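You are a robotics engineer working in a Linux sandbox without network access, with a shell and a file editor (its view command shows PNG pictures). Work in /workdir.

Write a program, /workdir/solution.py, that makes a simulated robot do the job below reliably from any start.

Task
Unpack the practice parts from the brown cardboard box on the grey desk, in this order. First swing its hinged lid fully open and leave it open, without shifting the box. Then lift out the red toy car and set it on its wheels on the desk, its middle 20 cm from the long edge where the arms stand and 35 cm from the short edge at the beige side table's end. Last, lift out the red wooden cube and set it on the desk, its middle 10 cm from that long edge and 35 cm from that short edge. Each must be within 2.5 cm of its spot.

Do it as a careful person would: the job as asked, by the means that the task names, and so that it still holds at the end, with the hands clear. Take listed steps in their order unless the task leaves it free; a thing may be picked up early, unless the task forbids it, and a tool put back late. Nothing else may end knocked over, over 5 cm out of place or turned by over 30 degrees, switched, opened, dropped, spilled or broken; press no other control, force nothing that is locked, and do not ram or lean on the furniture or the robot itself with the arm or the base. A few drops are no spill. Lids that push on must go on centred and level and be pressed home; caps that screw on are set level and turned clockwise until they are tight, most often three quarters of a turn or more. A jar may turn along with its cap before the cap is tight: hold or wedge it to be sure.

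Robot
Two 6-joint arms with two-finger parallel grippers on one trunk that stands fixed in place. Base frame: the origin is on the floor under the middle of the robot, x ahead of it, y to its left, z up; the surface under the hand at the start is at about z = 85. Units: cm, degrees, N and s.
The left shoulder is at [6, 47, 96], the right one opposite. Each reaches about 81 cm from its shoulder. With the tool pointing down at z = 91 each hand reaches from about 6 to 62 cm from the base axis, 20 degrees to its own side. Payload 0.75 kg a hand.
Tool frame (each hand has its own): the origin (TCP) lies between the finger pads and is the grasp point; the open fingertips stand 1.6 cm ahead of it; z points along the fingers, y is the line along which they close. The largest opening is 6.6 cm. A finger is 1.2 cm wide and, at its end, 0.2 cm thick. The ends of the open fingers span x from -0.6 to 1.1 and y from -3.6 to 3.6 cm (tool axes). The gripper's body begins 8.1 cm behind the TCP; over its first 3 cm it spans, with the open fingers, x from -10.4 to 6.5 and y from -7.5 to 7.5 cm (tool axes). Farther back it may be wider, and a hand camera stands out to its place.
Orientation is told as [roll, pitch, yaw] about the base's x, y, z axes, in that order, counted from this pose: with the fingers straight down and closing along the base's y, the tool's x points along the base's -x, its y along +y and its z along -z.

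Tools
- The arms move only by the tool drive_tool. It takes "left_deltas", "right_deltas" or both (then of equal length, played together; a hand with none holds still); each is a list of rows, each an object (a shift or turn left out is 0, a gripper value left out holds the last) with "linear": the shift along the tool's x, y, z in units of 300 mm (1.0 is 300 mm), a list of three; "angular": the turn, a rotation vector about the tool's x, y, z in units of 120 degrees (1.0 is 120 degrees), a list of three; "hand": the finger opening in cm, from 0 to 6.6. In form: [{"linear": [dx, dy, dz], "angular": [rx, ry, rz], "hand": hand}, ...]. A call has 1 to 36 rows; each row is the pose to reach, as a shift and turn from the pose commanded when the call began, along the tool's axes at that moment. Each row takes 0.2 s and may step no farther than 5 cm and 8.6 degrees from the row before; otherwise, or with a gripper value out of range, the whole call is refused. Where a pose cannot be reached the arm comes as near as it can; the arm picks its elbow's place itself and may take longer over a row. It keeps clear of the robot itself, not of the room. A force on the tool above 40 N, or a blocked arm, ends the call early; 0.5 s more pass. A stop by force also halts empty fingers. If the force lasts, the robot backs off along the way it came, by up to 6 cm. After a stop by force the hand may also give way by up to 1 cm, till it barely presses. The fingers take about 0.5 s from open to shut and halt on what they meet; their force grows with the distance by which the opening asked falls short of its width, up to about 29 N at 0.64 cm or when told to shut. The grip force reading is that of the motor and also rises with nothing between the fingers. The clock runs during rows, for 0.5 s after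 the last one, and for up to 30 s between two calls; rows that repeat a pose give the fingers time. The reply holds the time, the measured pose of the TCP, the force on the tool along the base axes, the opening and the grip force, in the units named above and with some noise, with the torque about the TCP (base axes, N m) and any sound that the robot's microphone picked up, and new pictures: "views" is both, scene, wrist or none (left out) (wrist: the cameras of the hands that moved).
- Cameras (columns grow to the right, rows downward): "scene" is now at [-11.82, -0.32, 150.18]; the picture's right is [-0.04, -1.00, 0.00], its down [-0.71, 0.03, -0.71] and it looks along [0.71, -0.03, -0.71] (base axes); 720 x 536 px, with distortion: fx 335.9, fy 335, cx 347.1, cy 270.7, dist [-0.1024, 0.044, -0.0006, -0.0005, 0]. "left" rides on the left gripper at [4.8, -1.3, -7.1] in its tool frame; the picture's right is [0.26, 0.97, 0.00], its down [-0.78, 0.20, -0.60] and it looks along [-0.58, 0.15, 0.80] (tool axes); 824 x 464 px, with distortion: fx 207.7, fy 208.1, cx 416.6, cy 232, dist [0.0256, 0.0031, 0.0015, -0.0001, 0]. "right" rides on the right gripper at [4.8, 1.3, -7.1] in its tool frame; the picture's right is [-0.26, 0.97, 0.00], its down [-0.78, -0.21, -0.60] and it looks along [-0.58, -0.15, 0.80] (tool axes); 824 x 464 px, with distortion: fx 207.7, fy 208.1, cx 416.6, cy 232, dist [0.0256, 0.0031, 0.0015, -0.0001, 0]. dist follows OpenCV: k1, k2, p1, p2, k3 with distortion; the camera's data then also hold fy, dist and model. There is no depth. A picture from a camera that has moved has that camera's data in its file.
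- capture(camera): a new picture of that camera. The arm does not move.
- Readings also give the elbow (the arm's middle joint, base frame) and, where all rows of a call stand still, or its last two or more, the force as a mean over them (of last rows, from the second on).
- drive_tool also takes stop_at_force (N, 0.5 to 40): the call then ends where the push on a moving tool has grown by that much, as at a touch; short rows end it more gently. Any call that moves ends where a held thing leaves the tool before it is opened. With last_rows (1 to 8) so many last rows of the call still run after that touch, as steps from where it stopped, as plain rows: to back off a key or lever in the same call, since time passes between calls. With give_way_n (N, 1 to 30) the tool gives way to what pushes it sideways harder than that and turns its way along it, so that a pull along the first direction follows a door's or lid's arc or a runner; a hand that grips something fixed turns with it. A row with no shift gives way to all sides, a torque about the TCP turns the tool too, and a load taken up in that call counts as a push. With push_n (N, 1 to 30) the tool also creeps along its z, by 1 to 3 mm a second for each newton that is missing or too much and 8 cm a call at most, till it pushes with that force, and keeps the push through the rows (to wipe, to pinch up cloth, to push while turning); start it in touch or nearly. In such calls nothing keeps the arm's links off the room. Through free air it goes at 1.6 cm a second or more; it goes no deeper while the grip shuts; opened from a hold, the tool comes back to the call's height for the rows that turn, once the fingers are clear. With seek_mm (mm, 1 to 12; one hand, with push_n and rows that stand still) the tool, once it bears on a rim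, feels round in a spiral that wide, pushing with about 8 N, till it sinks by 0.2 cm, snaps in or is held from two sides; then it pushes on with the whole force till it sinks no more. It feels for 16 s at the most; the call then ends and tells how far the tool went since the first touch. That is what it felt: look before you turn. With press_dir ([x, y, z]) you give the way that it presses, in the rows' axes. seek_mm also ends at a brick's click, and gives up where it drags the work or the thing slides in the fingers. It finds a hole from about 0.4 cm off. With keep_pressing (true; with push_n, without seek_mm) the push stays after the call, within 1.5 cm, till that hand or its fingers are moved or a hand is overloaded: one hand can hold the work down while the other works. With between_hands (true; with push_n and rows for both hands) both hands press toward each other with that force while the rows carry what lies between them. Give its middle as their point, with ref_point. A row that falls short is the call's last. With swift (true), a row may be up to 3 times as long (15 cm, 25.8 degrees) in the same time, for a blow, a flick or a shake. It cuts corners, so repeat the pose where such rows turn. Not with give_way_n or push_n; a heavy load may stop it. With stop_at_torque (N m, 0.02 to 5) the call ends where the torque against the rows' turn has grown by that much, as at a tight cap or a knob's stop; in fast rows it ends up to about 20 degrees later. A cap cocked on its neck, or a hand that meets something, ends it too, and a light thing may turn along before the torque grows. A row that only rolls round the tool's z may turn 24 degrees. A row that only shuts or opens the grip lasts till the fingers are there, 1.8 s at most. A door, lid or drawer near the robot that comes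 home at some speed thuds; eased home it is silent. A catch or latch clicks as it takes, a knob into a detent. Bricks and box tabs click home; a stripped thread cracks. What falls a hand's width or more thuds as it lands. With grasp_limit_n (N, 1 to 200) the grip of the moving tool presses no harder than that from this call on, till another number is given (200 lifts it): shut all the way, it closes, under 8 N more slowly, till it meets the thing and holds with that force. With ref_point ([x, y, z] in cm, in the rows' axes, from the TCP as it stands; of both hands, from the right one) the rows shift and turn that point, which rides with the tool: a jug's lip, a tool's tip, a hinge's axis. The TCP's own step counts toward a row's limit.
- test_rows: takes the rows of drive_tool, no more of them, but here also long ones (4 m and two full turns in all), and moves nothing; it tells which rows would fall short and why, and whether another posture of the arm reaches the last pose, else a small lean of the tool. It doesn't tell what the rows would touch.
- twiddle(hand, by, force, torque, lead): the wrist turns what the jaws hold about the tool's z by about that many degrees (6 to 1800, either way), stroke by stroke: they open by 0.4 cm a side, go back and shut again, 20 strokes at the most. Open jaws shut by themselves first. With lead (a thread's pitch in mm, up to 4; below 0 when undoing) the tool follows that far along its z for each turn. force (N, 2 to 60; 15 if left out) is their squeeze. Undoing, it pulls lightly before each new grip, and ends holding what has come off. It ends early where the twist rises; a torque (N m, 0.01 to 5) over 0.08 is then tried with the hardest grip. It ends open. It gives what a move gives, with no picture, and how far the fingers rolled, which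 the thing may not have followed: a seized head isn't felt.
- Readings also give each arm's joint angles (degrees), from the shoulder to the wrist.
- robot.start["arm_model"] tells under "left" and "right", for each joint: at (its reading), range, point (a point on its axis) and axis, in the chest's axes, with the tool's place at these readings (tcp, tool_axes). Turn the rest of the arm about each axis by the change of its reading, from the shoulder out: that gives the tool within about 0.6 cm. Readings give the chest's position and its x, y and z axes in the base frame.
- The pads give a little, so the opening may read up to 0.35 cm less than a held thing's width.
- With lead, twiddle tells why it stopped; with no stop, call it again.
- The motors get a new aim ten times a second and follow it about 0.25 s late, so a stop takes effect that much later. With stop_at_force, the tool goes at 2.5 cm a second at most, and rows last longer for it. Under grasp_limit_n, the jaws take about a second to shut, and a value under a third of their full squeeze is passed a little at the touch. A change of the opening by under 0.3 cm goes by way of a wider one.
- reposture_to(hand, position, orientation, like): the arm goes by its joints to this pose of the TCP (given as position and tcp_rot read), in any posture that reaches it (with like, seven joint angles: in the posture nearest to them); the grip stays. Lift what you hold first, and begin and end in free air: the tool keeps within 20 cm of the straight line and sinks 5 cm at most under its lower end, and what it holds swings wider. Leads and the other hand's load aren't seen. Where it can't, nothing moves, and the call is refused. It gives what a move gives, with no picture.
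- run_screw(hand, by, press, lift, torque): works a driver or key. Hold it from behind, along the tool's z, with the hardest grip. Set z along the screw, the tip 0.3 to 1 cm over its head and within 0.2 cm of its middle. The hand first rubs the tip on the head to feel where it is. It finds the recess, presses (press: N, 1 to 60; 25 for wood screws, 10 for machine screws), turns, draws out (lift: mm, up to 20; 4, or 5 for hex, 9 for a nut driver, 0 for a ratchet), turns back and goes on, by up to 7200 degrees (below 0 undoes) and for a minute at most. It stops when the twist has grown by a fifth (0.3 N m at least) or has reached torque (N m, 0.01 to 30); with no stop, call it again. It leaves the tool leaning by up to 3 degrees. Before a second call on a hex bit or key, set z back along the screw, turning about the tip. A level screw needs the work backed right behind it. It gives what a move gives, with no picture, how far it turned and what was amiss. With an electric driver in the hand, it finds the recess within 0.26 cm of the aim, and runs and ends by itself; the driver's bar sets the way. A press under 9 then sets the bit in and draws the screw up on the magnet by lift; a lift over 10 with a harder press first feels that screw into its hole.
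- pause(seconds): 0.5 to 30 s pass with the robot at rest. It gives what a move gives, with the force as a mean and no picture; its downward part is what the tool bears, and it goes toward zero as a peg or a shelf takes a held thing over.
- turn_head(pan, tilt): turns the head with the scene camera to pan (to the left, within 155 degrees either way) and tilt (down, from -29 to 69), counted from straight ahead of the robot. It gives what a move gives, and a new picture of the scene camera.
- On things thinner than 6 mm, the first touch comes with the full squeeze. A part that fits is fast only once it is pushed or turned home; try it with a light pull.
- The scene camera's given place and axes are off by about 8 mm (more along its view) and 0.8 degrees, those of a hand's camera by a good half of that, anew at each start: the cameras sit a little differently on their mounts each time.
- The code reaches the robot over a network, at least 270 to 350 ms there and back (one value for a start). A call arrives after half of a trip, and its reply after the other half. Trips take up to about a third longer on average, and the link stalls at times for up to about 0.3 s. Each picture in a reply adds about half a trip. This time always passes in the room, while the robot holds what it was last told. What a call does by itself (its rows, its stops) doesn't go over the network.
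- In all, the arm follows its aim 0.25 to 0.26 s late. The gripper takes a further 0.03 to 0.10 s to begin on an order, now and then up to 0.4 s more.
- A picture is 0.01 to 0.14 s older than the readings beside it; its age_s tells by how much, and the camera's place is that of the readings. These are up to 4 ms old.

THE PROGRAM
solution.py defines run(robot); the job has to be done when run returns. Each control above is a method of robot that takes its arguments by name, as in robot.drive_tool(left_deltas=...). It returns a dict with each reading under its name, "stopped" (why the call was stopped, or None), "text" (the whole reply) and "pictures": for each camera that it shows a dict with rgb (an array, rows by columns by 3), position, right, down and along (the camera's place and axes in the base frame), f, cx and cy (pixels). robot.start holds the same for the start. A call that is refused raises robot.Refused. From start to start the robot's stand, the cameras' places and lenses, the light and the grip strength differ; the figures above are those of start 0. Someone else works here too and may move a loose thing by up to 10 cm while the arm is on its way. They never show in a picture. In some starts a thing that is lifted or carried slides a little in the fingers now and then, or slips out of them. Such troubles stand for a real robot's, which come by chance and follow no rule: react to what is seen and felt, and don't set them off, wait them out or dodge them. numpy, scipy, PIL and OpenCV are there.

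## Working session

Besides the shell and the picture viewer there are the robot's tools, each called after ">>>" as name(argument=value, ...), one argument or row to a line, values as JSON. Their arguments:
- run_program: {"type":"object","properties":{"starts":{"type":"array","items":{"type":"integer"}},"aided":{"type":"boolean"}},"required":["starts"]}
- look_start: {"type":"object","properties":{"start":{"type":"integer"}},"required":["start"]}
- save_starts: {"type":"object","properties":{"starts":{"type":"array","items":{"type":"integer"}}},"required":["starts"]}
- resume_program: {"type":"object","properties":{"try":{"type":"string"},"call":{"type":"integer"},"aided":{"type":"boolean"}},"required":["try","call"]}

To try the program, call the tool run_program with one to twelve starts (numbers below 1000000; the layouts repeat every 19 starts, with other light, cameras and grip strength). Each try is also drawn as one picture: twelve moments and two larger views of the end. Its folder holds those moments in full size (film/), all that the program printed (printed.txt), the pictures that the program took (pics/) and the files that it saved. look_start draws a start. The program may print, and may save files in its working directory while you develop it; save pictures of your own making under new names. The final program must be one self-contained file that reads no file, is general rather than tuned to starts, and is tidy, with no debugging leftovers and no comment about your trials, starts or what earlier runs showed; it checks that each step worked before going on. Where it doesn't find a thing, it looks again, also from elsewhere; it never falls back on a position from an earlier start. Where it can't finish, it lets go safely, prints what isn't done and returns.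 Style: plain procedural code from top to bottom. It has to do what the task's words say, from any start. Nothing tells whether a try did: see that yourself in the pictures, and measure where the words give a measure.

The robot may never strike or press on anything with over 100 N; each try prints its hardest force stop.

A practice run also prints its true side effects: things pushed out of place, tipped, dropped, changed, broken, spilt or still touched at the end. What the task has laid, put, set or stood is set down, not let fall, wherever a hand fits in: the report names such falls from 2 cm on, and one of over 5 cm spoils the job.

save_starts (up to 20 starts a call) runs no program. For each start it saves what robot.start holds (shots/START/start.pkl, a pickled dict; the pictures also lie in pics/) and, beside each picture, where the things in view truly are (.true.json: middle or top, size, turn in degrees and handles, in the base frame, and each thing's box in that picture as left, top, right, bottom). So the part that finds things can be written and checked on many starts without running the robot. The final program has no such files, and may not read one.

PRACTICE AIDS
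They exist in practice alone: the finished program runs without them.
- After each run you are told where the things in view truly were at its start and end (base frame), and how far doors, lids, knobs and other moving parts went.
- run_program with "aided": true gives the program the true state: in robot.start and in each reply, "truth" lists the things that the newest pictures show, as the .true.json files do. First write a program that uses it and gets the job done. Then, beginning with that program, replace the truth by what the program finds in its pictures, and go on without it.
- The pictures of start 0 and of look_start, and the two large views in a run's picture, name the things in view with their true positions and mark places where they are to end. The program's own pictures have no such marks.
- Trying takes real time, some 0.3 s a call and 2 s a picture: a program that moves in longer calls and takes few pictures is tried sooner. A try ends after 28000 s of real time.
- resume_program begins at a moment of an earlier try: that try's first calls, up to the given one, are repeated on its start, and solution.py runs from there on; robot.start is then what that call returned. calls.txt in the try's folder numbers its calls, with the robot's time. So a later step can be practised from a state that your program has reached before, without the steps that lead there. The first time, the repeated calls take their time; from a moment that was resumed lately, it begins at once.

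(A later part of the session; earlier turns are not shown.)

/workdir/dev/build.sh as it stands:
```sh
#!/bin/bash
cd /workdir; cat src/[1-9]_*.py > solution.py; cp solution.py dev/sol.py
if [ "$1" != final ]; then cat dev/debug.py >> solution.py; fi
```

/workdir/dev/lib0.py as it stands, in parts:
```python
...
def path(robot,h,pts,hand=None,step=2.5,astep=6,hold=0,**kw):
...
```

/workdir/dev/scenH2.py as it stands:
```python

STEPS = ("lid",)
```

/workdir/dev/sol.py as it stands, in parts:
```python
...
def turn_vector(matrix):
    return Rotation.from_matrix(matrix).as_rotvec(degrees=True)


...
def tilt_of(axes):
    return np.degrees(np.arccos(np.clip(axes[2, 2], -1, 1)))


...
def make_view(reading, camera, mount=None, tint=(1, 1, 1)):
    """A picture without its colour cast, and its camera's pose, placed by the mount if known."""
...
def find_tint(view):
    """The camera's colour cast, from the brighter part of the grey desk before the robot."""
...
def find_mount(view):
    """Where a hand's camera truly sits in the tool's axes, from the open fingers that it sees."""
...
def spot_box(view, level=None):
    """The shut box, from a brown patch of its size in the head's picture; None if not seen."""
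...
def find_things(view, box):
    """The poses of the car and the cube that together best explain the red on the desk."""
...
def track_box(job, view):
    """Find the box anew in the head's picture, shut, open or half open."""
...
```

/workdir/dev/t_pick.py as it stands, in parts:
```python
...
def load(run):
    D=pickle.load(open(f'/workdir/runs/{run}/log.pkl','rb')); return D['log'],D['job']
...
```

>>> run_program(
  starts=[27525,28626,29727,30828,31929,33030,34131,35232,36333,37434,38535,39636],
  aided=false,
)

```text
start 27525: the program ran to its end; ended at 290 s after 91 calls; force stops 0; side effects: none; picture: runs/049_start27525/film.png
truly, at the start (base frame, cm): mailer box lid middle [34.4, 15.0, 89.3], turned to -0.0 degrees (shut 0.0, open 150.0); grey desk front strip top [33.5, 25.0, 85.0], turned -90.0 degrees; cardboard mailer box middle [35.5, 15.0, 87.2], turned -90.0 degrees; pendant reset key middle [60.2, 6.6, 89.7], slid to -0.0 (shut 0.0, open 0.2)
truly, at the end (base frame, cm): mailer box lid middle [46.5, 14.8, 93.1], turned to 150.0 degrees (shut 0.0, open 150.0); toy car middle [41.5, -10.8, 86.6], turned -90.0 degrees; grey desk front strip top [33.5, 25.0, 85.0], turned -90.0 degrees; wooden cube middle [30.8, -10.9, 87.0], turned -150.0 degrees; cardboard mailer box middle [36.1, 14.8, 87.2], turned -90.0 degrees; toy car wheel middle [41.5, -13.4, 85.7], turned to 27.7 degrees (shut 0.0, open 360.0); toy car wheel middle [41.5, -8.1, 85.7], turned to -5.4 degrees (shut 0.0, open 360.0); board eraser middle [56.0, 66.5, 86.5], turned -6.0 degrees
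truly, parts that move: mailer box lid turns from 0 (shut) to 150 (open) degrees: -0 at the start, -0 to 150 on the way, 150 at the end; pendant reset key slides from 0 (shut) to 2 (open) mm: -0 at the start, -0 to -0 on the way, -0 at the end; toy car wheel turns from 0 (shut) to 360 (open) degrees: 1.7 at the start, -3.8 to 1.7 on the way, -3.8 at the end; pendant teach switch turns from 0 (shut) to 70 (open) degrees: 0 at the start, 0 to 0 on the way, 0 at the end; emergency stop button slides from 0 (shut) to 4 (open) mm: 0 at the start, 0 to 0 on the way, 0 at the end; laptop space bar slides from 0 (shut) to 2 (open) mm: -0 at the start, -0 to -0 on the way, -0 at the end; toy car wheel turns from 0 (shut) to 360 (open) degrees: -3.8 at the start, -3.8 to -3.8 on the way, -3.8 at the end; toy car wheel turns from 0 (shut) to 360 (open) degrees: -3 at the start, -3 to -3 on the way, -3 at the end
Once more: the car slipped out of the fingers
Backing off: the right arm was stopped: stopped in row 1 (right hand): the held thing left the tool; the commanded pose is now the measured one
Once more: the car slipped out of the fingers
Backing off: the right arm was stopped: stopped in row 1 (right hand): the held thing left the tool; the commanded pose is now the measured one
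Done: the lid is open, and the car and the cube are on their spots.

start 28626: the program ran to its end; ended at 230 s after 83 calls; force stops 0; side effects: none; picture: runs/049_start28626/film.png
truly, at the start (base frame, cm): mailer box lid middle [34.4, 10.0, 89.3], turned to -0.0 degrees (shut 0.0, open 150.0); grey desk front strip top [33.5, 20.0, 85.0], turned -90.0 degrees; cardboard mailer box middle [35.5, 10.0, 87.2], turned -90.0 degrees; pendant reset key middle [60.2, 1.6, 89.7], slid to -0.0 (shut 0.0, open 0.2)
truly, at the end (base frame, cm): mailer box lid middle [46.4, 9.9, 93.1], turned to 150.0 degrees (shut 0.0, open 150.0); toy car middle [40.6, -14.8, 86.6], turned -91.0 degrees; grey desk front strip top [33.5, 20.0, 85.0], turned -90.0 degrees; wooden cube middle [30.4, -15.3, 87.0], turned -149.0 degrees; toy car wheel middle [40.6, -17.4, 85.7], turned to -15.3 degrees (shut 0.0, open 360.0); cardboard mailer box middle [35.9, 9.8, 87.2], turned -90.0 degrees; board eraser middle [56.0, 61.5, 86.5], turned -6.0 degrees
truly, parts that move: mailer box lid turns from 0 (shut) to 150 (open) degrees: -0 at the start, -0 to 150 on the way, 150 at the end; pendant reset key slides from 0 (shut) to 2 (open) mm: -0 at the start, -0 to -0 on the way, -0 at the end; toy car wheel turns from 0 (shut) to 360 (open) degrees: 0.9 at the start, -15.3 to 0.9 on the way, -15.3 at the end; pendant teach switch turns from 0 (shut) to 70 (open) degrees: 0 at the start, 0 to 0 on the way, 0 at the end; emergency stop button slides from 0 (shut) to 4 (open) mm: 0 at the start, 0 to 0 on the way, 0 at the end; laptop space bar slides from 0 (shut) to 2 (open) mm: -0 at the start, -0 to -0 on the way, -0 at the end; toy car wheel turns from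 0 (shut) to 360 (open) degrees: -1.8 at the start, -1.8 to -1.8 on the way, -1.8 at the end; toy car wheel turns from 0 (shut) to 360 (open) degrees: -2.1 at the start, -2.1 to -2.1 on the way, -2.1 at the end
Once more: the car slipped out of the fingers
Backing off: the right arm was stopped: stopped in row 1 (right hand): the held thing left the tool; the commanded pose is now the measured one
Done: the lid is open, and the car and the cube are on their spots.

start 29727: the program ran to its end; ended at 222 s after 75 calls; force stops 0; side effects: none; picture: runs/049_start29727/film.png
truly, at the start (base frame, cm): mailer box lid middle [34.4, 15.0, 89.3], turned to -0.0 degrees (shut 0.0, open 150.0); grey desk front strip top [33.5, 25.0, 85.0], turned -90.0 degrees; cardboard mailer box middle [35.5, 15.0, 87.2], turned -90.0 degrees; pendant reset key middle [60.2, 6.6, 89.7], slid to -0.0 (shut 0.0, open 0.2); teach pendant middle [64.9, 8.7, 88.1], turned -89.0 degrees
truly, at the end (base frame, cm): mailer box lid middle [46.3, 14.9, 93.1], turned to 150.0 degrees (shut 0.0, open 150.0); toy car middle [41.5, -10.7, 86.6], turned -90.0 degrees; grey desk front strip top [33.5, 25.0, 85.0], turned -90.0 degrees; wooden cube middle [30.5, -10.9, 87.0], turned 13.0 degrees; cardboard mailer box middle [35.9, 14.9, 87.2], turned -90.0 degrees; toy car wheel middle [41.4, -13.3, 85.7], turned to -4.3 degrees (shut 0.0, open 360.0); toy car wheel middle [41.5, -8.0, 85.7], turned to -16.5 degrees (shut 0.0, open 360.0); board eraser middle [56.0, 66.5, 86.5], turned -6.0 degrees
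truly, parts that move: mailer box lid turns from 0 (shut) to 150 (open) degrees: -0 at the start, -0 to 150 on the way, 150 at the end; pendant reset key slides from 0 (shut) to 2 (open) mm: -0 at the start, -0 to -0 on the way, -0 at the end; toy car wheel turns from 0 (shut) to 360 (open) degrees: -0 at the start, -5.6 to -0 on the way, -5.6 at the end; pendant teach switch turns from 0 (shut) to 70 (open) degrees: 0 at the start, 0 to 0 on the way, 0 at the end; emergency stop button slides from 0 (shut) to 4 (open) mm: 0 at the start, 0 to 0 on the way, 0 at the end; laptop space bar slides from 0 (shut) to 2 (open) mm: -0 at the start, -0 to -0 on the way, -0 at the end; toy car wheel turns from 0 (shut) to 360 (open) degrees: -5.6 at the start, -5.6 to -5.6 on the way, -5.6 at the end; toy car wheel turns from 0 (shut) to 360 (open) degrees: -5.6 at the start, -5.6 to -5.6 on the way, -5.6 at the end
Once more: the cube is not where it was
Done: the lid is open, and the car and the cube are on their spots.

start 30828: the program ran to its end; ended at 290 s after 100 calls; force stops 0; side effects: none; picture: runs/049_start30828/film.png
truly, at the start (base frame, cm): mailer box lid middle [34.4, 10.0, 89.3], turned to -0.0 degrees (shut 0.0, open 150.0); grey desk front strip top [33.5, 20.0, 85.0], turned -90.0 degrees; cardboard mailer box middle [35.5, 10.0, 87.2], turned -90.0 degrees; pendant reset key middle [60.2, 1.6, 89.7], slid to -0.0 (shut 0.0, open 0.2); teach pendant middle [64.9, 3.7, 88.1], turned -89.0 degrees
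truly, at the end (base frame, cm): mailer box lid middle [46.4, 9.9, 93.1], turned to 150.0 degrees (shut 0.0, open 150.0); toy car middle [40.9, -14.3, 86.6], turned -91.0 degrees; grey desk front strip top [33.5, 20.0, 85.0], turned -90.0 degrees; wooden cube middle [31.3, -14.2, 87.0], turned 18.0 degrees; toy car wheel middle [40.9, -16.9, 85.7], turned to -32.9 degrees (shut 0.0, open 360.0); toy car wheel middle [41.0, -11.6, 85.7], turned to -20.6 degrees (shut 0.0, open 360.0); cardboard mailer box middle [35.9, 10.0, 87.2], turned -90.0 degrees; board eraser middle [56.0, 61.5, 86.5], turned -6.0 degrees
truly, parts that move: mailer box lid turns from 0 (shut) to 150 (open) degrees: -0 at the start, -0 to 150 on the way, 150 at the end; pendant reset key slides from 0 (shut) to 2 (open) mm: -0 at the start, -0 to -0 on the way, -0 at the end; toy car wheel turns from 0 (shut) to 360 (open) degrees: 0.3 at the start, -1.7 to 0.3 on the way, -0.9 at the end; pendant teach switch turns from 0 (shut) to 70 (open) degrees: 0 at the start, 0 to 0 on the way, 0 at the end; emergency stop button slides from 0 (shut) to 4 (open) mm: 0 at the start, 0 to 0 on the way, 0 at the end; laptop space bar slides from 0 (shut) to 2 (open) mm: -0 at the start, -0 to -0 on the way, -0 at the end; toy car wheel turns from 0 (shut) to 360 (open) degrees: -0.4 at the start, -0.4 to -0.4 on the way, -0.4 at the end; toy car wheel turns from 0 (shut) to 360 (open) degrees: -0.9 at the start, -0.9 to -0.9 on the way, -0.9 at the end
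Once more: the cube is not where it was
Done: the lid is open, and the car and the cube are on their spots.

start 31929: the program ran to its end; ended at 193 s after 72 calls; force stops 0; side effects: none; picture: runs/049_start31929/film.png
truly, at the start (base frame, cm): mailer box lid middle [39.4, 15.0, 89.3], turned to -0.0 degrees (shut 0.0, open 150.0); grey desk front strip top [38.5, 25.0, 85.0], turned -90.0 degrees; cardboard mailer box middle [40.5, 15.0, 87.2], turned -90.0 degrees; pendant reset key middle [65.2, 6.6, 89.7], slid to -0.0 (shut 0.0, open 0.2)
truly, at the end (base frame, cm): mailer box lid middle [51.3, 14.9, 93.1], turned to 150.0 degrees (shut 0.0, open 150.0); toy car middle [46.5, -10.6, 86.6], turned -90.0 degrees; grey desk front strip top [38.5, 25.0, 85.0], turned -90.0 degrees; wooden cube middle [36.3, -10.4, 87.0], turned -148.0 degrees; cardboard mailer box middle [40.9, 14.9, 87.2], turned -90.0 degrees; toy car wheel middle [46.5, -13.2, 85.7], turned to -17.5 degrees (shut 0.0, open 360.0)
truly, parts that move: mailer box lid turns from 0 (shut) to 150 (open) degrees: -0 at the start, -0 to 150 on the way, 150 at the end; pendant reset key slides from 0 (shut) to 2 (open) mm: -0 at the start, -0 to -0 on the way, -0 at the end; toy car wheel turns from 0 (shut) to 360 (open) degrees: 0.7 at the start, 0.7 to 0.7 on the way, 0.7 at the end; toy car wheel turns from 0 (shut) to 360 (open) degrees: 0.9 at the start, 0.9 to 0.9 on the way, 0.9 at the end; toy car wheel turns from 0 (shut) to 360 (open) degrees: -2.7 at the start, -17.5 to -2.7 on the way, -17.5 at the end; pendant teach switch turns from 0 (shut) to 70 (open) degrees: 0 at the start, 0 to 0 on the way, 0 at the end; emergency stop button slides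 from 0 (shut) to 4 (open) mm: 0 at the start, 0 to 0 on the way, 0 at the end; toy car wheel turns from 0 (shut) to 360 (open) degrees: -2.7 at the start, -2.7 to -2.7 on the way, -2.7 at the end
Done: the lid is open, and the car and the cube are on their spots.

start 33030: the program ran to its end; ended at 268 s after 91 calls; force stops 0; side effects: none; picture: runs/049_start33030/film.png
truly, at the start (base frame, cm): mailer box lid middle [34.4, 15.0, 89.3], turned to -0.0 degrees (shut 0.0, open 150.0); grey desk front strip top [33.5, 25.0, 85.0], turned -90.0 degrees; cardboard mailer box middle [35.5, 15.0, 87.2], turned -90.0 degrees; pendant reset key middle [60.2, 6.6, 89.7], slid to -0.0 (shut 0.0, open 0.2); teach pendant middle [64.9, 8.7, 88.1], turned -89.0 degrees
truly, at the end (base frame, cm): mailer box lid middle [46.5, 14.9, 93.1], turned to 150.0 degrees (shut 0.0, open 150.0); toy car middle [40.8, -8.7, 86.6], turned -90.0 degrees; grey desk front strip top [33.5, 25.0, 85.0], turned -90.0 degrees; wooden cube middle [29.8, -9.1, 87.0], turned -149.0 degrees; cardboard mailer box middle [36.0, 14.9, 87.2], turned -90.0 degrees; toy car wheel middle [40.8, -11.3, 85.7], turned to -2.4 degrees (shut 0.0, open 360.0); toy car wheel middle [40.8, -6.0, 85.7], turned to 26.4 degrees (shut 0.0, open 360.0); board eraser middle [56.0, 66.5, 86.5], turned -6.0 degrees
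truly, parts that move: mailer box lid turns from 0 (shut) to 150 (open) degrees: -0 at the start, -0 to 150 on the way, 150 at the end; pendant reset key slides from 0 (shut) to 2 (open) mm: -0 at the start, -0 to -0 on the way, -0 at the end; toy car wheel turns from 0 (shut) to 360 (open) degrees: 1.1 at the start, 1.1 to 1.1 on the way, 1.1 at the end; toy car wheel turns from 0 (shut) to 360 (open) degrees: 1.1 at the start, 1.1 to 1.1 on the way, 1.1 at the end; toy car wheel turns from 0 (shut) to 360 (open) degrees: 0.5 at the start, 0.5 to 0.8 on the way, 0.7 at the end; pendant teach switch turns from 0 (shut) to 70 (open) degrees: 0 at the start, 0 to 0 on the way, 0 at the end; emergency stop button slides from 0 (shut) to 4 (open) mm: 0 at the start, 0 to 0 on the way, 0 at the end; toy car wheel turns from 0 (shut) to 360 (open) degrees: 0.7 at the start, 0.7 to 0.7 on the way, 0.7 at the end
Once more: the left arm was stopped: stopped in row 2 (left hand): the held thing left the tool; the commanded pose is now the measured one
Once more: the left arm was stopped: stopped in row 7 (left hand): the held thing left the tool; the commanded pose is now the measured one
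Done: the lid is open, and the car and the cube are on their spots.

start 34131: the program ran to its end; ended at 189 s after 71 calls; force stops 0; side effects: none; picture: runs/049_start34131/film.png
truly, at the start (base frame, cm): mailer box lid middle [34.4, 10.0, 89.3], turned to -0.0 degrees (shut 0.0, open 150.0); grey desk front strip top [33.5, 20.0, 85.0], turned -90.0 degrees; cardboard mailer box middle [35.5, 10.0, 87.2], turned -90.0 degrees; pendant reset key middle [60.2, 1.6, 89.7], slid to -0.0 (shut 0.0, open 0.2); teach pendant middle [64.9, 3.7, 88.1], turned -89.0 degrees
truly, at the end (base frame, cm): mailer box lid middle [46.6, 9.9, 93.1], turned to 150.0 degrees (shut 0.0, open 150.0); toy car middle [41.5, -14.7, 86.6], turned -91.0 degrees; grey desk front strip top [33.5, 20.0, 85.0], turned -90.0 degrees; wooden cube middle [31.0, -14.8, 87.0], turned -150.0 degrees; toy car wheel middle [41.4, -17.3, 85.7], turned to -20.7 degrees (shut 0.0, open 360.0); toy car wheel middle [41.5, -12.0, 85.7], turned to -4.2 degrees (shut 0.0, open 360.0); cardboard mailer box middle [36.1, 9.9, 87.2], turned -90.0 degrees; board eraser middle [56.0, 61.5, 86.5], turned -6.0 degrees
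truly, parts that move: mailer box lid turns from 0 (shut) to 150 (open) degrees: -0 at the start, -0 to 150 on the way, 150 at the end; pendant reset key slides from 0 (shut) to 2 (open) mm: -0 at the start, -0 to -0 on the way, -0 at the end; toy car wheel turns from 0 (shut) to 360 (open) degrees: 1.8 at the start, -1.5 to 1.8 on the way, -1.5 at the end; pendant teach switch turns from 0 (shut) to 70 (open) degrees: 0 at the start, 0 to 0 on the way, 0 at the end; emergency stop button slides from 0 (shut) to 4 (open) mm: 0 at the start, 0 to 0 on the way, 0 at the end; laptop space bar slides from 0 (shut) to 2 (open) mm: -0 at the start, -0 to -0 on the way, -0 at the end; toy car wheel turns from 0 (shut) to 360 (open) degrees: -1.3 at the start, -1.3 to -1.3 on the way, -1.3 at the end; toy car wheel turns from 0 (shut) to 360 (open) degrees: -1.5 at the start, -1.5 to -1.5 on the way, -1.5 at the end
Done: the lid is open, and the car and the cube are on their spots.

start 35232: the program ran to its end; ended at 195 s after 70 calls; force stops 0; side effects: none; picture: runs/049_start35232/film.png
truly, at the start (base frame, cm): mailer box lid middle [39.4, 15.0, 89.3], turned to -0.0 degrees (shut 0.0, open 150.0); grey desk front strip top [38.5, 25.0, 85.0], turned -90.0 degrees; cardboard mailer box middle [40.5, 15.0, 87.2], turned -90.0 degrees; pendant reset key middle [65.2, 6.6, 89.7], slid to -0.0 (shut 0.0, open 0.2)
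truly, at the end (base frame, cm): mailer box lid middle [51.5, 14.9, 93.1], turned to 150.0 degrees (shut 0.0, open 150.0); toy car middle [45.8, -9.9, 86.6], turned -90.0 degrees; grey desk front strip top [38.5, 25.0, 85.0], turned -90.0 degrees; wooden cube middle [35.3, -10.1, 87.0], turned -150.0 degrees; cardboard mailer box middle [41.1, 14.9, 87.2], turned -90.0 degrees; toy car wheel middle [45.8, -12.5, 85.7], turned to -16.5 degrees (shut 0.0, open 360.0); toy car wheel middle [45.8, -7.2, 85.7], turned to 9.7 degrees (shut 0.0, open 360.0)
truly, parts that move: mailer box lid turns from 0 (shut) to 150 (open) degrees: -0 at the start, -0 to 150 on the way, 150 at the end; pendant reset key slides from 0 (shut) to 2 (open) mm: -0 at the start, -0 to -0 on the way, -0 at the end; toy car wheel turns from 0 (shut) to 360 (open) degrees: -0.2 at the start, -3.8 to -0.2 on the way, -3.8 at the end; pendant teach switch turns from 0 (shut) to 70 (open) degrees: 0 at the start, 0 to 0 on the way, 0 at the end; toy car wheel turns from 0 (shut) to 360 (open) degrees: -3.8 at the start, -3.8 to -3.8 on the way, -3.8 at the end; toy car wheel turns from 0 (shut) to 360 (open) degrees: -3.8 at the start, -3.8 to -3.8 on the way, -3.8 at the end; emergency stop button slides from 0 (shut) to 4 (open) mm: 0 at the start, 0 to 0 on the way, 0 at the end; laptop space bar slides from 0 (shut) to 2 (open) mm: -0 at the start, -0 to -0 on the way, -0 at the end
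Done: the lid is open, and the car and the cube are on their spots.

start 36333: the program ran to its end; ended at 193 s after 70 calls; force stops 0; side effects: none; picture: runs/049_start36333/film.png
truly, at the start (base frame, cm): mailer box lid middle [34.4, 15.0, 89.3], turned to -0.0 degrees (shut 0.0, open 150.0); grey desk front strip top [33.5, 25.0, 85.0], turned -90.0 degrees; cardboard mailer box middle [35.5, 15.0, 87.2], turned -90.0 degrees; pendant reset key middle [60.2, 6.6, 89.7], slid to -0.0 (shut 0.0, open 0.2); teach pendant middle [64.9, 8.7, 88.1], turned -89.0 degrees
truly, at the end (base frame, cm): mailer box lid middle [46.4, 15.0, 93.1], turned to 150.0 degrees (shut 0.0, open 150.0); toy car middle [41.3, -9.7, 86.6], turned -89.0 degrees; grey desk front strip top [33.5, 25.0, 85.0], turned -90.0 degrees; wooden cube middle [31.0, -10.0, 87.0], turned -149.0 degrees; cardboard mailer box middle [36.0, 14.9, 87.2], turned -89.0 degrees; toy car wheel middle [41.3, -12.4, 85.7], turned to 0.5 degrees (shut 0.0, open 360.0); toy car wheel middle [41.2, -7.1, 85.7], turned to -1.7 degrees (shut 0.0, open 360.0); board eraser middle [56.0, 66.5, 86.5], turned -6.0 degrees
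truly, parts that move: mailer box lid turns from 0 (shut) to 150 (open) degrees: -0 at the start, -0 to 150 on the way, 150 at the end; pendant reset key slides from 0 (shut) to 2 (open) mm: -0 at the start, -0 to -0 on the way, -0 at the end; toy car wheel turns from 0 (shut) to 360 (open) degrees: 0.6 at the start, -0.1 to 0.6 on the way, -0.1 at the end; pendant teach switch turns from 0 (shut) to 70 (open) degrees: 0 at the start, 0 to 0 on the way, 0 at the end; emergency stop button slides from 0 (shut) to 4 (open) mm: 0 at the start, 0 to 0 on the way, 0 at the end; laptop space bar slides from 0 (shut) to 2 (open) mm: -0 at the start, -0 to -0 on the way, -0 at the end; toy car wheel turns from 0 (shut) to 360 (open) degrees: -0.1 at the start, -0.1 to -0.1 on the way, -0.1 at the end; toy car wheel turns from 0 (shut) to 360 (open) degrees: -0.3 at the start, -0.3 to -0.3 on the way, -0.3 at the end
Done: the lid is open, and the car and the cube are on their spots.

start 37434: the program ran to its end; ended at 242 s after 82 calls; force stops 0; side effects: none; picture: runs/049_start37434/film.png
truly, at the start (base frame, cm): mailer box lid middle [34.4, 10.0, 89.3], turned to -0.0 degrees (shut 0.0, open 150.0); grey desk front strip top [33.5, 20.0, 85.0], turned -90.0 degrees; cardboard mailer box middle [35.5, 10.0, 87.2], turned -90.0 degrees; pendant reset key middle [60.2, 1.6, 89.7], slid to -0.0 (shut 0.0, open 0.2)
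truly, at the end (base frame, cm): mailer box lid middle [50.7, 9.1, 93.1], turned to 150.0 degrees (shut 0.0, open 150.0); toy car middle [41.1, -15.6, 86.6], turned -94.0 degrees; grey desk front strip top [33.5, 20.0, 85.0], turned -90.0 degrees; wooden cube middle [29.9, -15.3, 87.0], turned -150.0 degrees; toy car wheel middle [40.9, -18.2, 85.7], turned to -17.6 degrees (shut 0.0, open 360.0); toy car wheel middle [41.2, -12.9, 85.7], turned to -3.1 degrees (shut 0.0, open 360.0); cardboard mailer box middle [40.2, 9.4, 87.2], turned -92.0 degrees; board eraser middle [56.0, 61.5, 86.5], turned -6.0 degrees
truly, parts that move: mailer box lid turns from 0 (shut) to 150 (open) degrees: -0 at the start, -0 to 150 on the way, 150 at the end; pendant reset key slides from 0 (shut) to 2 (open) mm: -0 at the start, -0 to -0 on the way, -0 at the end; pendant teach switch turns from 0 (shut) to 70 (open) degrees: 0 at the start, 0 to 0 on the way, 0 at the end; emergency stop button slides from 0 (shut) to 4 (open) mm: 0 at the start, 0 to 0 on the way, 0 at the end; toy car wheel turns from 0 (shut) to 360 (open) degrees: 4.3 at the start, -5.9 to 4.3 on the way, -5.9 at the end; toy car wheel turns from 0 (shut) to 360 (open) degrees: 1.4 at the start, 1.4 to 1.4 on the way, 1.4 at the end; toy car wheel turns from 0 (shut) to 360 (open) degrees: -5.9 at the start, -5.9 to -5.9 on the way, -5.9 at the end; toy car wheel turns from 0 (shut) to 360 (open) degrees: 1 at the start, 1 to 1 on the way, 1 at the end
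Once more: the left arm was stopped: stopped in row 7 (left hand): the held thing left the tool; the commanded pose is now the measured one
Done: the lid is open, and the car and the cube are on their spots.

start 38535: the program ran to its end; ended at 263 s after 87 calls; force stops 0; side effects: none; picture: runs/049_start38535/film.png
truly, at the start (base frame, cm): mailer box lid middle [39.4, 15.0, 89.3], turned to -0.0 degrees (shut 0.0, open 150.0); grey desk front strip top [38.5, 25.0, 85.0], turned -90.0 degrees; cardboard mailer box middle [40.5, 15.0, 87.2], turned -90.0 degrees; pendant reset key middle [65.2, 6.6, 89.7], slid to -0.0 (shut 0.0, open 0.2)
truly, at the end (base frame, cm): mailer box lid middle [50.8, 15.0, 93.1], turned to 150.0 degrees (shut 0.0, open 150.0); toy car middle [46.0, -9.2, 86.6], turned -91.0 degrees; grey desk front strip top [38.5, 25.0, 85.0], turned -90.0 degrees; wooden cube middle [36.1, -9.5, 87.0], turned 32.0 degrees; cardboard mailer box middle [40.4, 14.9, 87.2], turned -89.0 degrees; toy car wheel middle [46.0, -11.8, 85.7], turned to -19.4 degrees (shut 0.0, open 360.0); toy car wheel middle [46.0, -6.5, 85.7], turned to 12.8 degrees (shut 0.0, open 360.0)
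truly, parts that move: mailer box lid turns from 0 (shut) to 150 (open) degrees: -0 at the start, -0 to 150 on the way, 150 at the end; pendant reset key slides from 0 (shut) to 2 (open) mm: -0 at the start, -0 to -0 on the way, -0 at the end; toy car wheel turns from 0 (shut) to 360 (open) degrees: 0.1 at the start, -4.9 to 0.1 on the way, -4.9 at the end; pendant teach switch turns from 0 (shut) to 70 (open) degrees: 0 at the start, 0 to 0 on the way, 0 at the end; emergency stop button slides from 0 (shut) to 4 (open) mm: 0 at the start, 0 to 0 on the way, 0 at the end; laptop space bar slides from 0 (shut) to 2 (open) mm: -0 at the start, -0 to -0 on the way, -0 at the end; toy car wheel turns from 0 (shut) to 360 (open) degrees: -4.9 at the start, -4.9 to -4.9 on the way, -4.9 at the end; toy car wheel turns from 0 (shut) to 360 (open) degrees: -4.8 at the start, -4.8 to -4.8 on the way, -4.8 at the end
Once more: the cube is not where it was
Once more: the left arm was stopped: stopped in row 1 (left hand): the held thing left the tool; the commanded pose is now the measured one
Done: the lid is open, and the car and the cube are on their spots.

start 39636: the program ran to its end; ended at 187 s after 71 calls; force stops 0; side effects: none; picture: runs/049_start39636/film.png
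truly, at the start (base frame, cm): mailer box lid middle [34.4, 15.0, 89.3], turned to -0.0 degrees (shut 0.0, open 150.0); grey desk front strip top [33.5, 25.0, 85.0], turned -90.0 degrees; cardboard mailer box middle [35.5, 15.0, 87.2], turned -90.0 degrees; pendant reset key middle [60.2, 6.6, 89.7], slid to -0.0 (shut 0.0, open 0.2); teach pendant middle [64.9, 8.7, 88.1], turned -89.0 degrees
truly, at the end (base frame, cm): mailer box lid middle [46.4, 15.0, 93.1], turned to 150.0 degrees (shut 0.0, open 150.0); toy car middle [41.8, -10.1, 86.6], turned -92.0 degrees; grey desk front strip top [33.5, 25.0, 85.0], turned -90.0 degrees; wooden cube middle [31.2, -10.8, 87.0], turned -151.0 degrees; cardboard mailer box middle [36.0, 14.9, 87.2], turned -89.0 degrees; toy car wheel middle [41.7, -12.7, 85.7], turned to -23.8 degrees (shut 0.0, open 360.0); board eraser middle [56.0, 66.5, 86.5], turned -6.0 degrees
truly, parts that move: mailer box lid turns from 0 (shut) to 150 (open) degrees: -0 at the start, -0 to 150 on the way, 150 at the end; pendant reset key slides from 0 (shut) to 2 (open) mm: -0 at the start, -0 to -0 on the way, -0 at the end; toy car wheel turns from 0 (shut) to 360 (open) degrees: 1.3 at the start, -23.8 to 1.3 on the way, -23.8 at the end; pendant teach switch turns from 0 (shut) to 70 (open) degrees: 0 at the start, 0 to 0 on the way, 0 at the end; emergency stop button slides from 0 (shut) to 4 (open) mm: 0 at the start, 0 to 0 on the way, 0 at the end; laptop space bar slides from 0 (shut) to 2 (open) mm: -0 at the start, -0 to -0 on the way, -0 at the end; toy car wheel turns from 0 (shut) to 360 (open) degrees: -1.1 at the start, -1.1 to -1.1 on the way, -1.1 at the end; toy car wheel turns from 0 (shut) to 360 (open) degrees: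 -0.9 at the start, -0.9 to -0.9 on the way, -0.9 at the end
Done: the lid is open, and the car and the cube are on their spots.
```

View /workdir/runs/049_start37434/film.png

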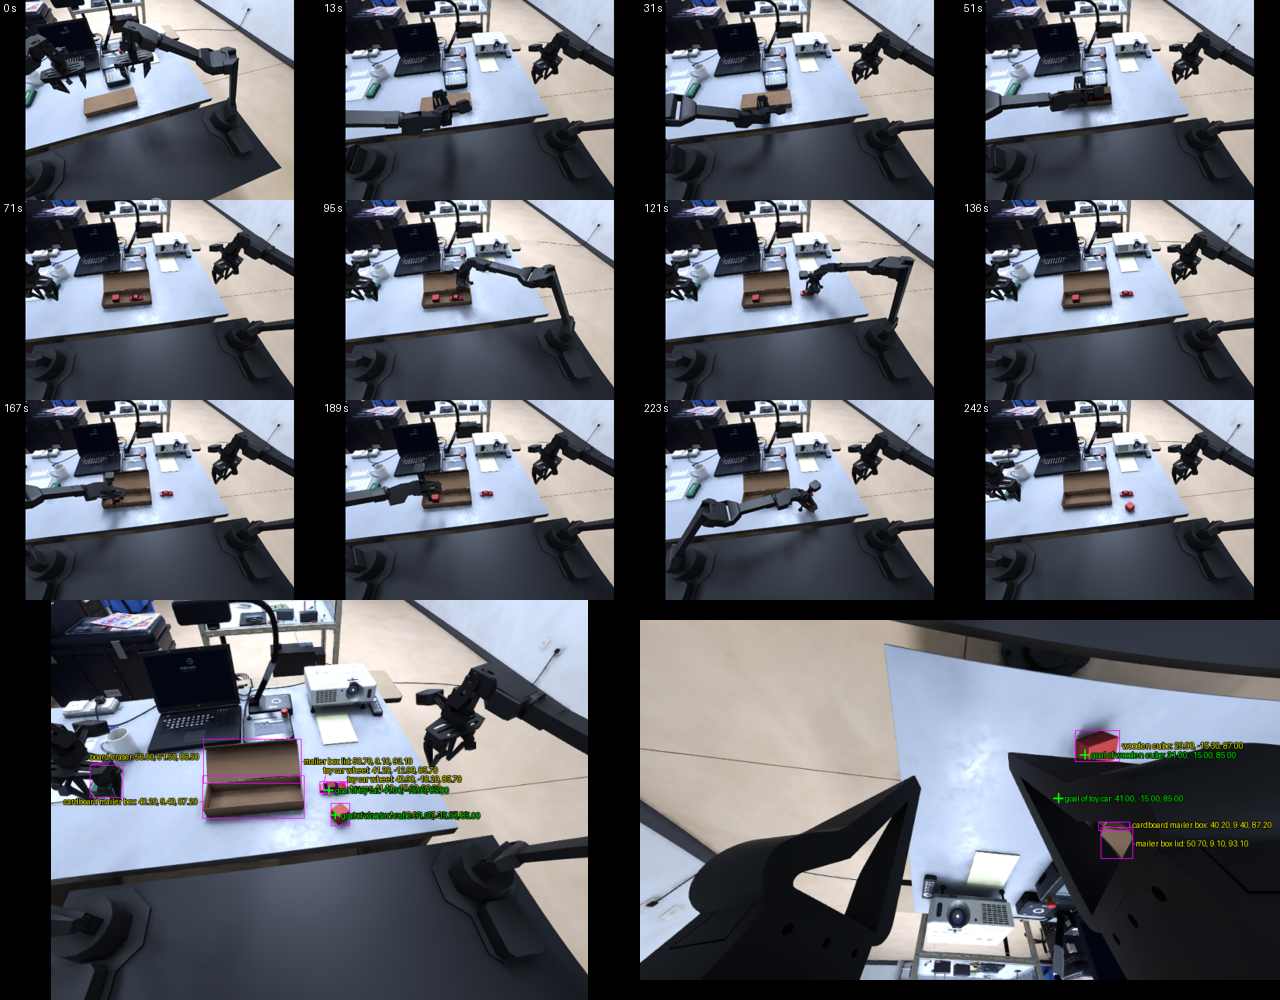

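```bash
cd /workdir/runs/049_start37434 && ls . film pics | tr '\n' ' ' | cut -c1-1500; echo; cut -c1-150 calls.txt | sed -n 1,5p; wc -l calls.txt
```

```text
.: calls.txt film film.png pics printed.txt solution.py  film: 00_0s.png 01_13s.png 02_31s.png 03_51s.png 04_71s.png 05_95s.png 06_121s.png 07_136s.png 08_167s.png 09_189s.png 10_223s.png 11_242s.png  pics: 000_left.json 000_left.png 000_right.json 000_right.png 000_scene.json 000_scene.png 001_scene.json 001_scene.png 003_scene.json 003_scene.png 004_left.json 004_left.png 006_left.json 006_left.png 007_left.json 007_left.png 009_left.json 009_left.png 010_left.json 010_left.png 012_left.json 012_left.png 013_left.json 013_left.png 015_left.json 015_left.png 024_left.json 024_left.png 025_left.json 025_left.png 027_left.json 027_left.png 032_left.json 032_left.png 035_scene.json 035_scene.png 036_right.json 036_right.png 038_right.json 038_right.png 040_right.json 040_right.png 041_right.json 041_right.png 067_scene.json 067_scene.png 068_left.json 068_left.png 070_left.json 070_left.png 072_left.json 072_left.png 073_left.json 073_left.png 081_scene.json 081_scene.png 082_left.json 082_left.png 084_left.json 084_left.png 086_left.json 086_left.png 087_left.json 087_left.png 109_scene.json 109_scene.png 

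1 1.7 s turn_head
2 5.5 s drive_tool
3 6.5 s drive_tool
4 12.8 s drive_tool
5 15.6 s drive_tool
82 calls.txt
```

```bash
cd /workdir && cat > dev/t_when.py <<'E'
import sys,json,glob,numpy as np
sys.path.insert(0,'/workdir/dev'); import sol as S
from PIL import Image
np.set_printoptions(precision=1,suppress=True)
run=sys.argv[1]
def rd(f):
    j=json.load(open(f[:-4]+'.json')); j['rgb']=np.array(Image.open(f).convert('RGB')); return {'pictures':{'scene':j}}
fs=sorted(glob.glob(f'runs/{run}/pics/*_scene.png'))
tint=S.find_tint(S.make_view(rd(fs[0]),'scene')); job={}
for f in fs[1:]:
    v=S.make_view(rd(f),'scene',None,tint)
    if 'box' not in job: job['box']=S.spot_box(v)
    else: S.track_box(job,v)
    th=S.find_things(v,job['box'])
    print(f[-13:-10],job['box'],{n:(p[0],int(S.tilt_of(p[1]))) for n,p in th.items()})
E
python3 dev/t_when.py 049_start37434; sed -n 28,82p runs/049_start37434/calls.txt | awk '{printf "%s:%s ",$1,$2}'; echo; cat runs/049_start37434/pics/006_left.json | head -c 600
```

```text
001 [36.   9.3 84.2  0.3  0. ] {}
003 [36.   9.3 84.2  0.3  0. ] {}
035 [ 41.    8.7  84.2  -1.4 150.6] {'car': (array([40.8,  2.7, 86. ]), 0), 'cube': (array([41.6, 15.8, 86.5]), 0)}
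067 [ 40.9   8.8  84.2  -1.6 150. ] {'car': (array([ 41.8, -16.6,  85.6]), 0), 'cube': (array([41.6, 15.8, 86.5]), 0)}
081 [ 40.9   8.7  84.2  -1.6 150. ] {'car': (array([ 41.8, -16.6,  85.6]), 0), 'cube': (array([41.7, 16.1, 86.6]), 0)}
109 [ 40.9   8.7  84.2  -1.6 150. ] {'car': (array([ 41.8, -16.6,  85.6]), 0), 'cube': (array([ 30.5, -16.1,  86.1]), 0)}
28:98.1 29:101.2 30:103.7 31:105.2 32:106.8 33:109.2 34:110.9 35:114.0 36:115.7 37:117.4 38:118.5 39:119.6 40:120.7 41:121.8 42:122.8 43:123.9 44:125.0 45:126.1 46:127.1 47:130.6 48:135.4 49:136.4 50:146.8 51:157.4 52:160.5 53:163.7 54:166.5 55:167.9 56:169.6 57:172.8 58:176.6 59:177.6 60:189.1 61:199.1 62:202.2 63:205.2 64:207.9 65:209.2 66:210.9 67:213.3 68:214.6 69:219.1 70:221.4 71:222.8 72:224.1 73:225.2 74:226.3 75:227.5 76:228.6 77:229.6 78:230.7 79:231.8 80:234.3 81:240.2 82:241.3 
{"position": [21.48, 15.09, 98.33], "right": [0.5991, 0.187, 0.7786], "down": [-0.3412, -0.8201, 0.4595], "along": [0.7244, -0.5408, -0.4274], "f": 207.7, "cx": 416.6, "cy": 232.0, "fy": 208.1, "dist": [0.0256, 0.0031, 0.0015, -0.0001, 0], "model": "radial", "age_s": 0.045}
```

```bash
cd /workdir && cat > dev/t_when2.py <<'E'
import sys,json,glob,numpy as np
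from PIL import Image, ImageDraw
run=sys.argv[1]; fs=sorted(glob.glob(f'runs/{run}/pics/*_left.png'))[1:10]
W,H=412,232; im=Image.new('RGB',(3*W,3*H))
for k,f in enumerate(fs):
    j=json.load(open(f[:-4]+'.json')); t=Image.open(f).resize((W,H)); ImageDraw.Draw(t).text((4,4),f[-12:-9]+str(j['position']),fill=(255,255,0)); im.paste(t,((k%3)*W,(k//3)*H)); print(f[-12:-9],j['position'])
im.save('/tmp/m.png')
E
python3 dev/t_when2.py 049_start37434; sed -n 1,27p runs/049_start37434/calls.txt | awk '{printf "%s:%s ",$1,$2}'
```

```text
004 [19.54, 13.62, 104.55]
006 [21.48, 15.09, 98.33]
007 [22.84, 15.62, 94.76]
009 [24.22, 15.67, 93.67]
010 [25.75, 15.87, 92.61]
012 [26.98, 15.92, 92.72]
013 [27.77, 15.96, 92.62]
015 [28.78, 15.92, 92.63]
024 [29.89, 15.88, 99.19]
1:1.7 2:5.5 3:6.5 4:12.8 5:15.6 6:18.6 7:21.4 8:25.0 9:28.1 10:30.8 11:33.9 12:36.5 13:37.8 14:39.5 15:41.4 16:42.9 17:44.4 18:46.1 19:50.9 20:57.8 21:61.6 22:63.1 23:65.0 24:70.6 25:71.7 26:84.8 27:95.2 
```

View /tmp/m.png

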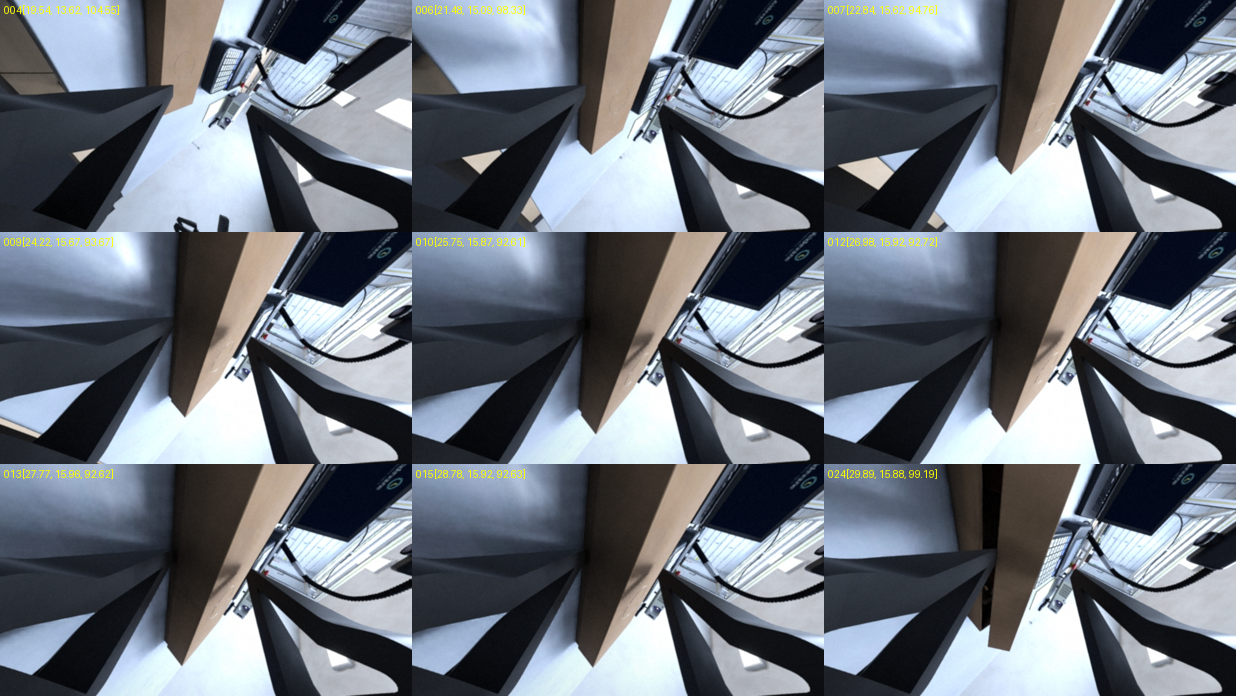

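```bash
cd /workdir && bash dev/build.sh && cat dev/scenH2.py >> solution.py && cat dev/t_mount.py | head -40; ls shots | wc -l
```

```text
import pickle,glob,time
from sol import *
np.set_printoptions(precision=2,suppress=True,linewidth=200)
for f in sorted(glob.glob('../runs/00[89]*/log.pkl')):
    L=pickle.load(open(f,'rb')); st=f.split('start')[1].split('/')[0]
    s=pickle.load(open(f'../shots/{st}/start.pkl','rb'))
    for h in HANDS:
        o=[]
        for r in [s]+[l['r'] for l in L if l['cam']==h and l['tag'] in('finger6.6','top','high')][1:]:
            t=time.time(); m,sh=find_mount(make_view(r,h)); o.append(f'{m[0]} {sh:.2f}')
        print(st,h,*o,round(time.time()-t,2))
print([round(find_mount(make_view(pickle.load(open(f'../shots/{st}/start.pkl','rb')),h))[1],2) for st in range(19) for h in HANDS])
19
```

>>> run_program(
  starts=[37434],
  aided=true,
)

```text
start 37434: the program ran to its end; ended at 70 s after 25 calls; force stops 0; side effects: none; picture: runs/050_start37434/film.png
truly, at the start (base frame, cm): mailer box lid middle [34.4, 10.0, 89.3], turned to -0.0 degrees (shut 0.0, open 150.0); grey desk front strip top [33.5, 20.0, 85.0], turned -90.0 degrees; cardboard mailer box middle [35.5, 10.0, 87.2], turned -90.0 degrees; pendant reset key middle [60.2, 1.6, 89.7], slid to -0.0 (shut 0.0, open 0.2)
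truly, at the end (base frame, cm): mailer box lid middle [50.5, 9.0, 93.1], turned to 150.0 degrees (shut 0.0, open 150.0); toy car middle [39.7, 3.5, 87.0], turned -93.0 degrees; grey desk front strip top [33.5, 20.0, 85.0], turned -90.0 degrees; wooden cube middle [40.2, 16.4, 87.4], turned -92.0 degrees; cardboard mailer box middle [40.0, 9.4, 87.2], turned -92.0 degrees; board eraser middle [56.0, 61.5, 86.5], turned -6.0 degrees; toy car wheel middle [39.9, 6.1, 86.1], turned to -8.0 degrees (shut 0.0, open 360.0)
truly, parts that move: mailer box lid turns from 0 (shut) to 150 (open) degrees: -0 at the start, -0 to 150 on the way, 150 at the end; pendant reset key slides from 0 (shut) to 2 (open) mm: -0 at the start, -0 to -0 on the way, -0 at the end; pendant teach switch turns from 0 (shut) to 70 (open) degrees: 0 at the start, 0 to 0 on the way, 0 at the end; emergency stop button slides from 0 (shut) to 4 (open) mm: 0 at the start, 0 to 0 on the way, 0 at the end; toy car wheel turns from 0 (shut) to 360 (open) degrees: 3.4 at the start, -8 to 3.4 on the way, -8 at the end
Done: the lid is open, and the car and the cube are on their spots.
```

>>> save_starts(
  starts=[37434],
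)

```text
shots/37434: start.pkl, pics/000_scene.true.json, pics/000_right.true.json, pics/000_left.true.json
```

```bash
cd /workdir && sed -n 6,24p runs/050_start37434/out.txt | sed -E 's/ F\[[^]]*\]//; s/ w6\.[0-9]+//' | cut -c1-140; cat > dev/t_m2.py <<'E'
import pickle,glob,sys,numpy as np
sys.path.insert(0,'/workdir/dev'); import sol as S
np.set_printoptions(precision=2,suppress=True,linewidth=200)
seen=set()
for f in sorted(glob.glob('runs/0[345]*/log.pkl')):
    st=f.split('start')[1].split('/')[0]
    if st in seen: continue
    seen.add(st); j=pickle.load(open(f,'rb'))['job']
    if 'mount' not in j: continue
    nom=np.column_stack([[0.26,0.97,0],[-0.78,0.2,-0.6],[-0.58,0.15,0.8]])
    print(st,j['mount']['left'][0],S.turn_vector(nom.T@j['mount']['left'][1]),end=' | ' if len(seen)%2 else '\n')
s=pickle.load(open('shots/37434/start.pkl','rb'))
print();print([(S.find_mount(S.make_view(s,h))[0][0],S.find_mount(S.make_view(s,h))[1]) for h in S.HANDS])
E
python3 dev/t_m2.py
```

```text
drive #2 t12.5 l n19 [26.04, 8.81, 101.38] [52.9, -1.1, -89.5] L-0.0 B[35.5, 10.0]/-90.0
hand_look    box[36.23 10.8  84.48  0.03  0.  ] tw[-4.94 -1.51 -0.3 ] sh1.00 tip[-5.55 -2.02 13.23]
drive #3 t15.2 l n5 [27.76, 10.48, 94.48] [51.8, 5.4, -89.5] L-0.0 B[35.5, 10.0]/-90.0
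hand_look    box[36.25 11.7  84.86 -0.33  0.  ] tw[-4.18 -2.16 -0.28] sh1.00 tip[-3.87 -0.85  5.97]
drive #4 t18.1 l n5 [29.3, 11.22, 91.03] [51.2, 4.4, -90.6] L-0.0 B[35.5, 10.0]/-90.0
hand_look    box[37.   12.4  84.84 -2.12  0.  ] tw[-3.5  -2.12  1.32] sh0.83 tip[-3.1  -1.09  2.55]
drive #5 t21.0 l n5 [31.1, 11.58, 89.51] [50.7, 5.0, -90.1] L-0.0 B[35.5, 10.0]/-90.0
hand_look    box[37.21 11.25 84.75 -1.39 -0.  ] tw[-4.23 -1.58  0.9 ] sh0.75 tip[-1.63  0.55  1.12]
drive #6 t24.2 l n6 [32.26, 11.49, 89.14] [50.4, 4.0, -90.2] L-0.0 B[36.0, 9.9]/-90.0
hand_look    box[37.5  10.05 84.65 -0.32 -0.  ] tw[-4.47 -0.8   0.09] sh0.80 tip[-0.81  1.73  0.87]
drive #7 t26.9 l n4 [32.92, 11.48, 88.92] [50.9, 4.0, -90.3] L-0.0 B[36.6, 9.9]/-91.0
hand_look    box[38.21  9.71 84.7  -0.45 -0.  ] tw[-4.66 -0.83  0.24] sh0.78 tip[-0.83  2.03  0.58]
drive #8 t29.6 l n4 [33.68, 11.5, 88.88] [50.9, 3.9, -89.8] L-0.0 B[37.4, 9.8]/-91.0
hand_look    box[39.14  9.81 84.65 -0.98 -0.  ] tw[-4.36 -0.83  0.69] sh0.72 tip[-1.02  1.89  0.59]
drive #9 t32.5 l n5 [34.71, 11.5, 88.69] [50.8, 4.0, -90.0] L-0.0 B[38.4, 9.7]/-92.0
hand_look    box[40.15  9.46 84.62 -1.45 -0.  ] tw[-4.33 -0.62  1.16] sh0.70 tip[-1.05  2.19  0.44]
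drive #10 t35.0 l n3 [35.79, 11.5, 89.07] [50.8, 4.2, -90.1] L-0.0 B[39.5, 9.7]/-93.0
drive #11 t36.3 l n2 [35.86, 11.43, 89.14] [50.5, 4.7, -90.5] L-0.0 B[39.6, 9.7]/-93.0
drive #12 t37.8 l n3 [35.76, 11.73, 89.46] [50.2, 5.1, -89.5] L0.3 B[39.6, 9.7]/-93.0
8808 [ 4.86 -0.78 -7.08] [ 0.29  0.23 -0.68] | 11 [ 4.37 -1.21 -7.55] [ 0.08  0.16 -0.27]
17 [ 4.42 -1.33 -7.5 ] [ 0.06  0.24 -0.2 ] | 3 [ 4.35 -0.98 -6.52] [ 0.14  0.27 -0.11]
4 [ 5.19 -0.94 -6.77] [ 0.21  0.17 -0.3 ] | 5 [ 5.23 -0.88 -7.44] [ 0.12  0.22 -0.16]
9 [ 4.17 -1.55 -5.77] [ 0.31  0.29 -0.71] | 0 [ 5.02 -1.81 -7.24] [ 0.06  0.19 -0.64]
23 [ 4.66 -1.07 -6.39] [ 0.15  0.25 -0.3 ] | 6 [ 5.2  -1.02 -7.2 ] [ 0.14  0.24 -0.43]
7 [ 4.08 -1.51 -7.18] [ 0.16  0.14 -0.02] | 8 [ 4.49 -1.47 -6.13] [ 0.17  0.17 -0.38]
1 [ 4.74 -1.18 -6.62] [ 0.17  0.26 -0.2 ] | 12 [ 4.66 -1.13 -6.9 ] [ 0.23  0.32 -0.66]
13 [ 4.62 -0.88 -6.69] [ 0.25  0.31 -0.45] | 14 [ 4.97 -1.6  -7.4 ] [0.11 0.23 0.07]
2 [ 4.58 -1.48 -7.02] [ 0.14  0.34 -0.08] | 10 [ 4.31 -1.41 -7.15] [0.05 0.32 0.06]
15 [ 4.73 -1.38 -7.01] [ 0.29  0.41 -0.36] | 16 [ 4.96 -1.74 -7.34] [ 0.13  0.12 -0.36]
18 [ 4.84 -1.71 -6.65] [ 0.08  0.02 -0.32] | 37434 [ 4.3  -1.46 -6.23] [ 0.19  0.15 -0.38]

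[(array([ 4.3 , -1.46, -6.23]), np.float64(0.925)), (array([ 4.74,  1.41, -7.56]), np.float64(0.90625))]
```

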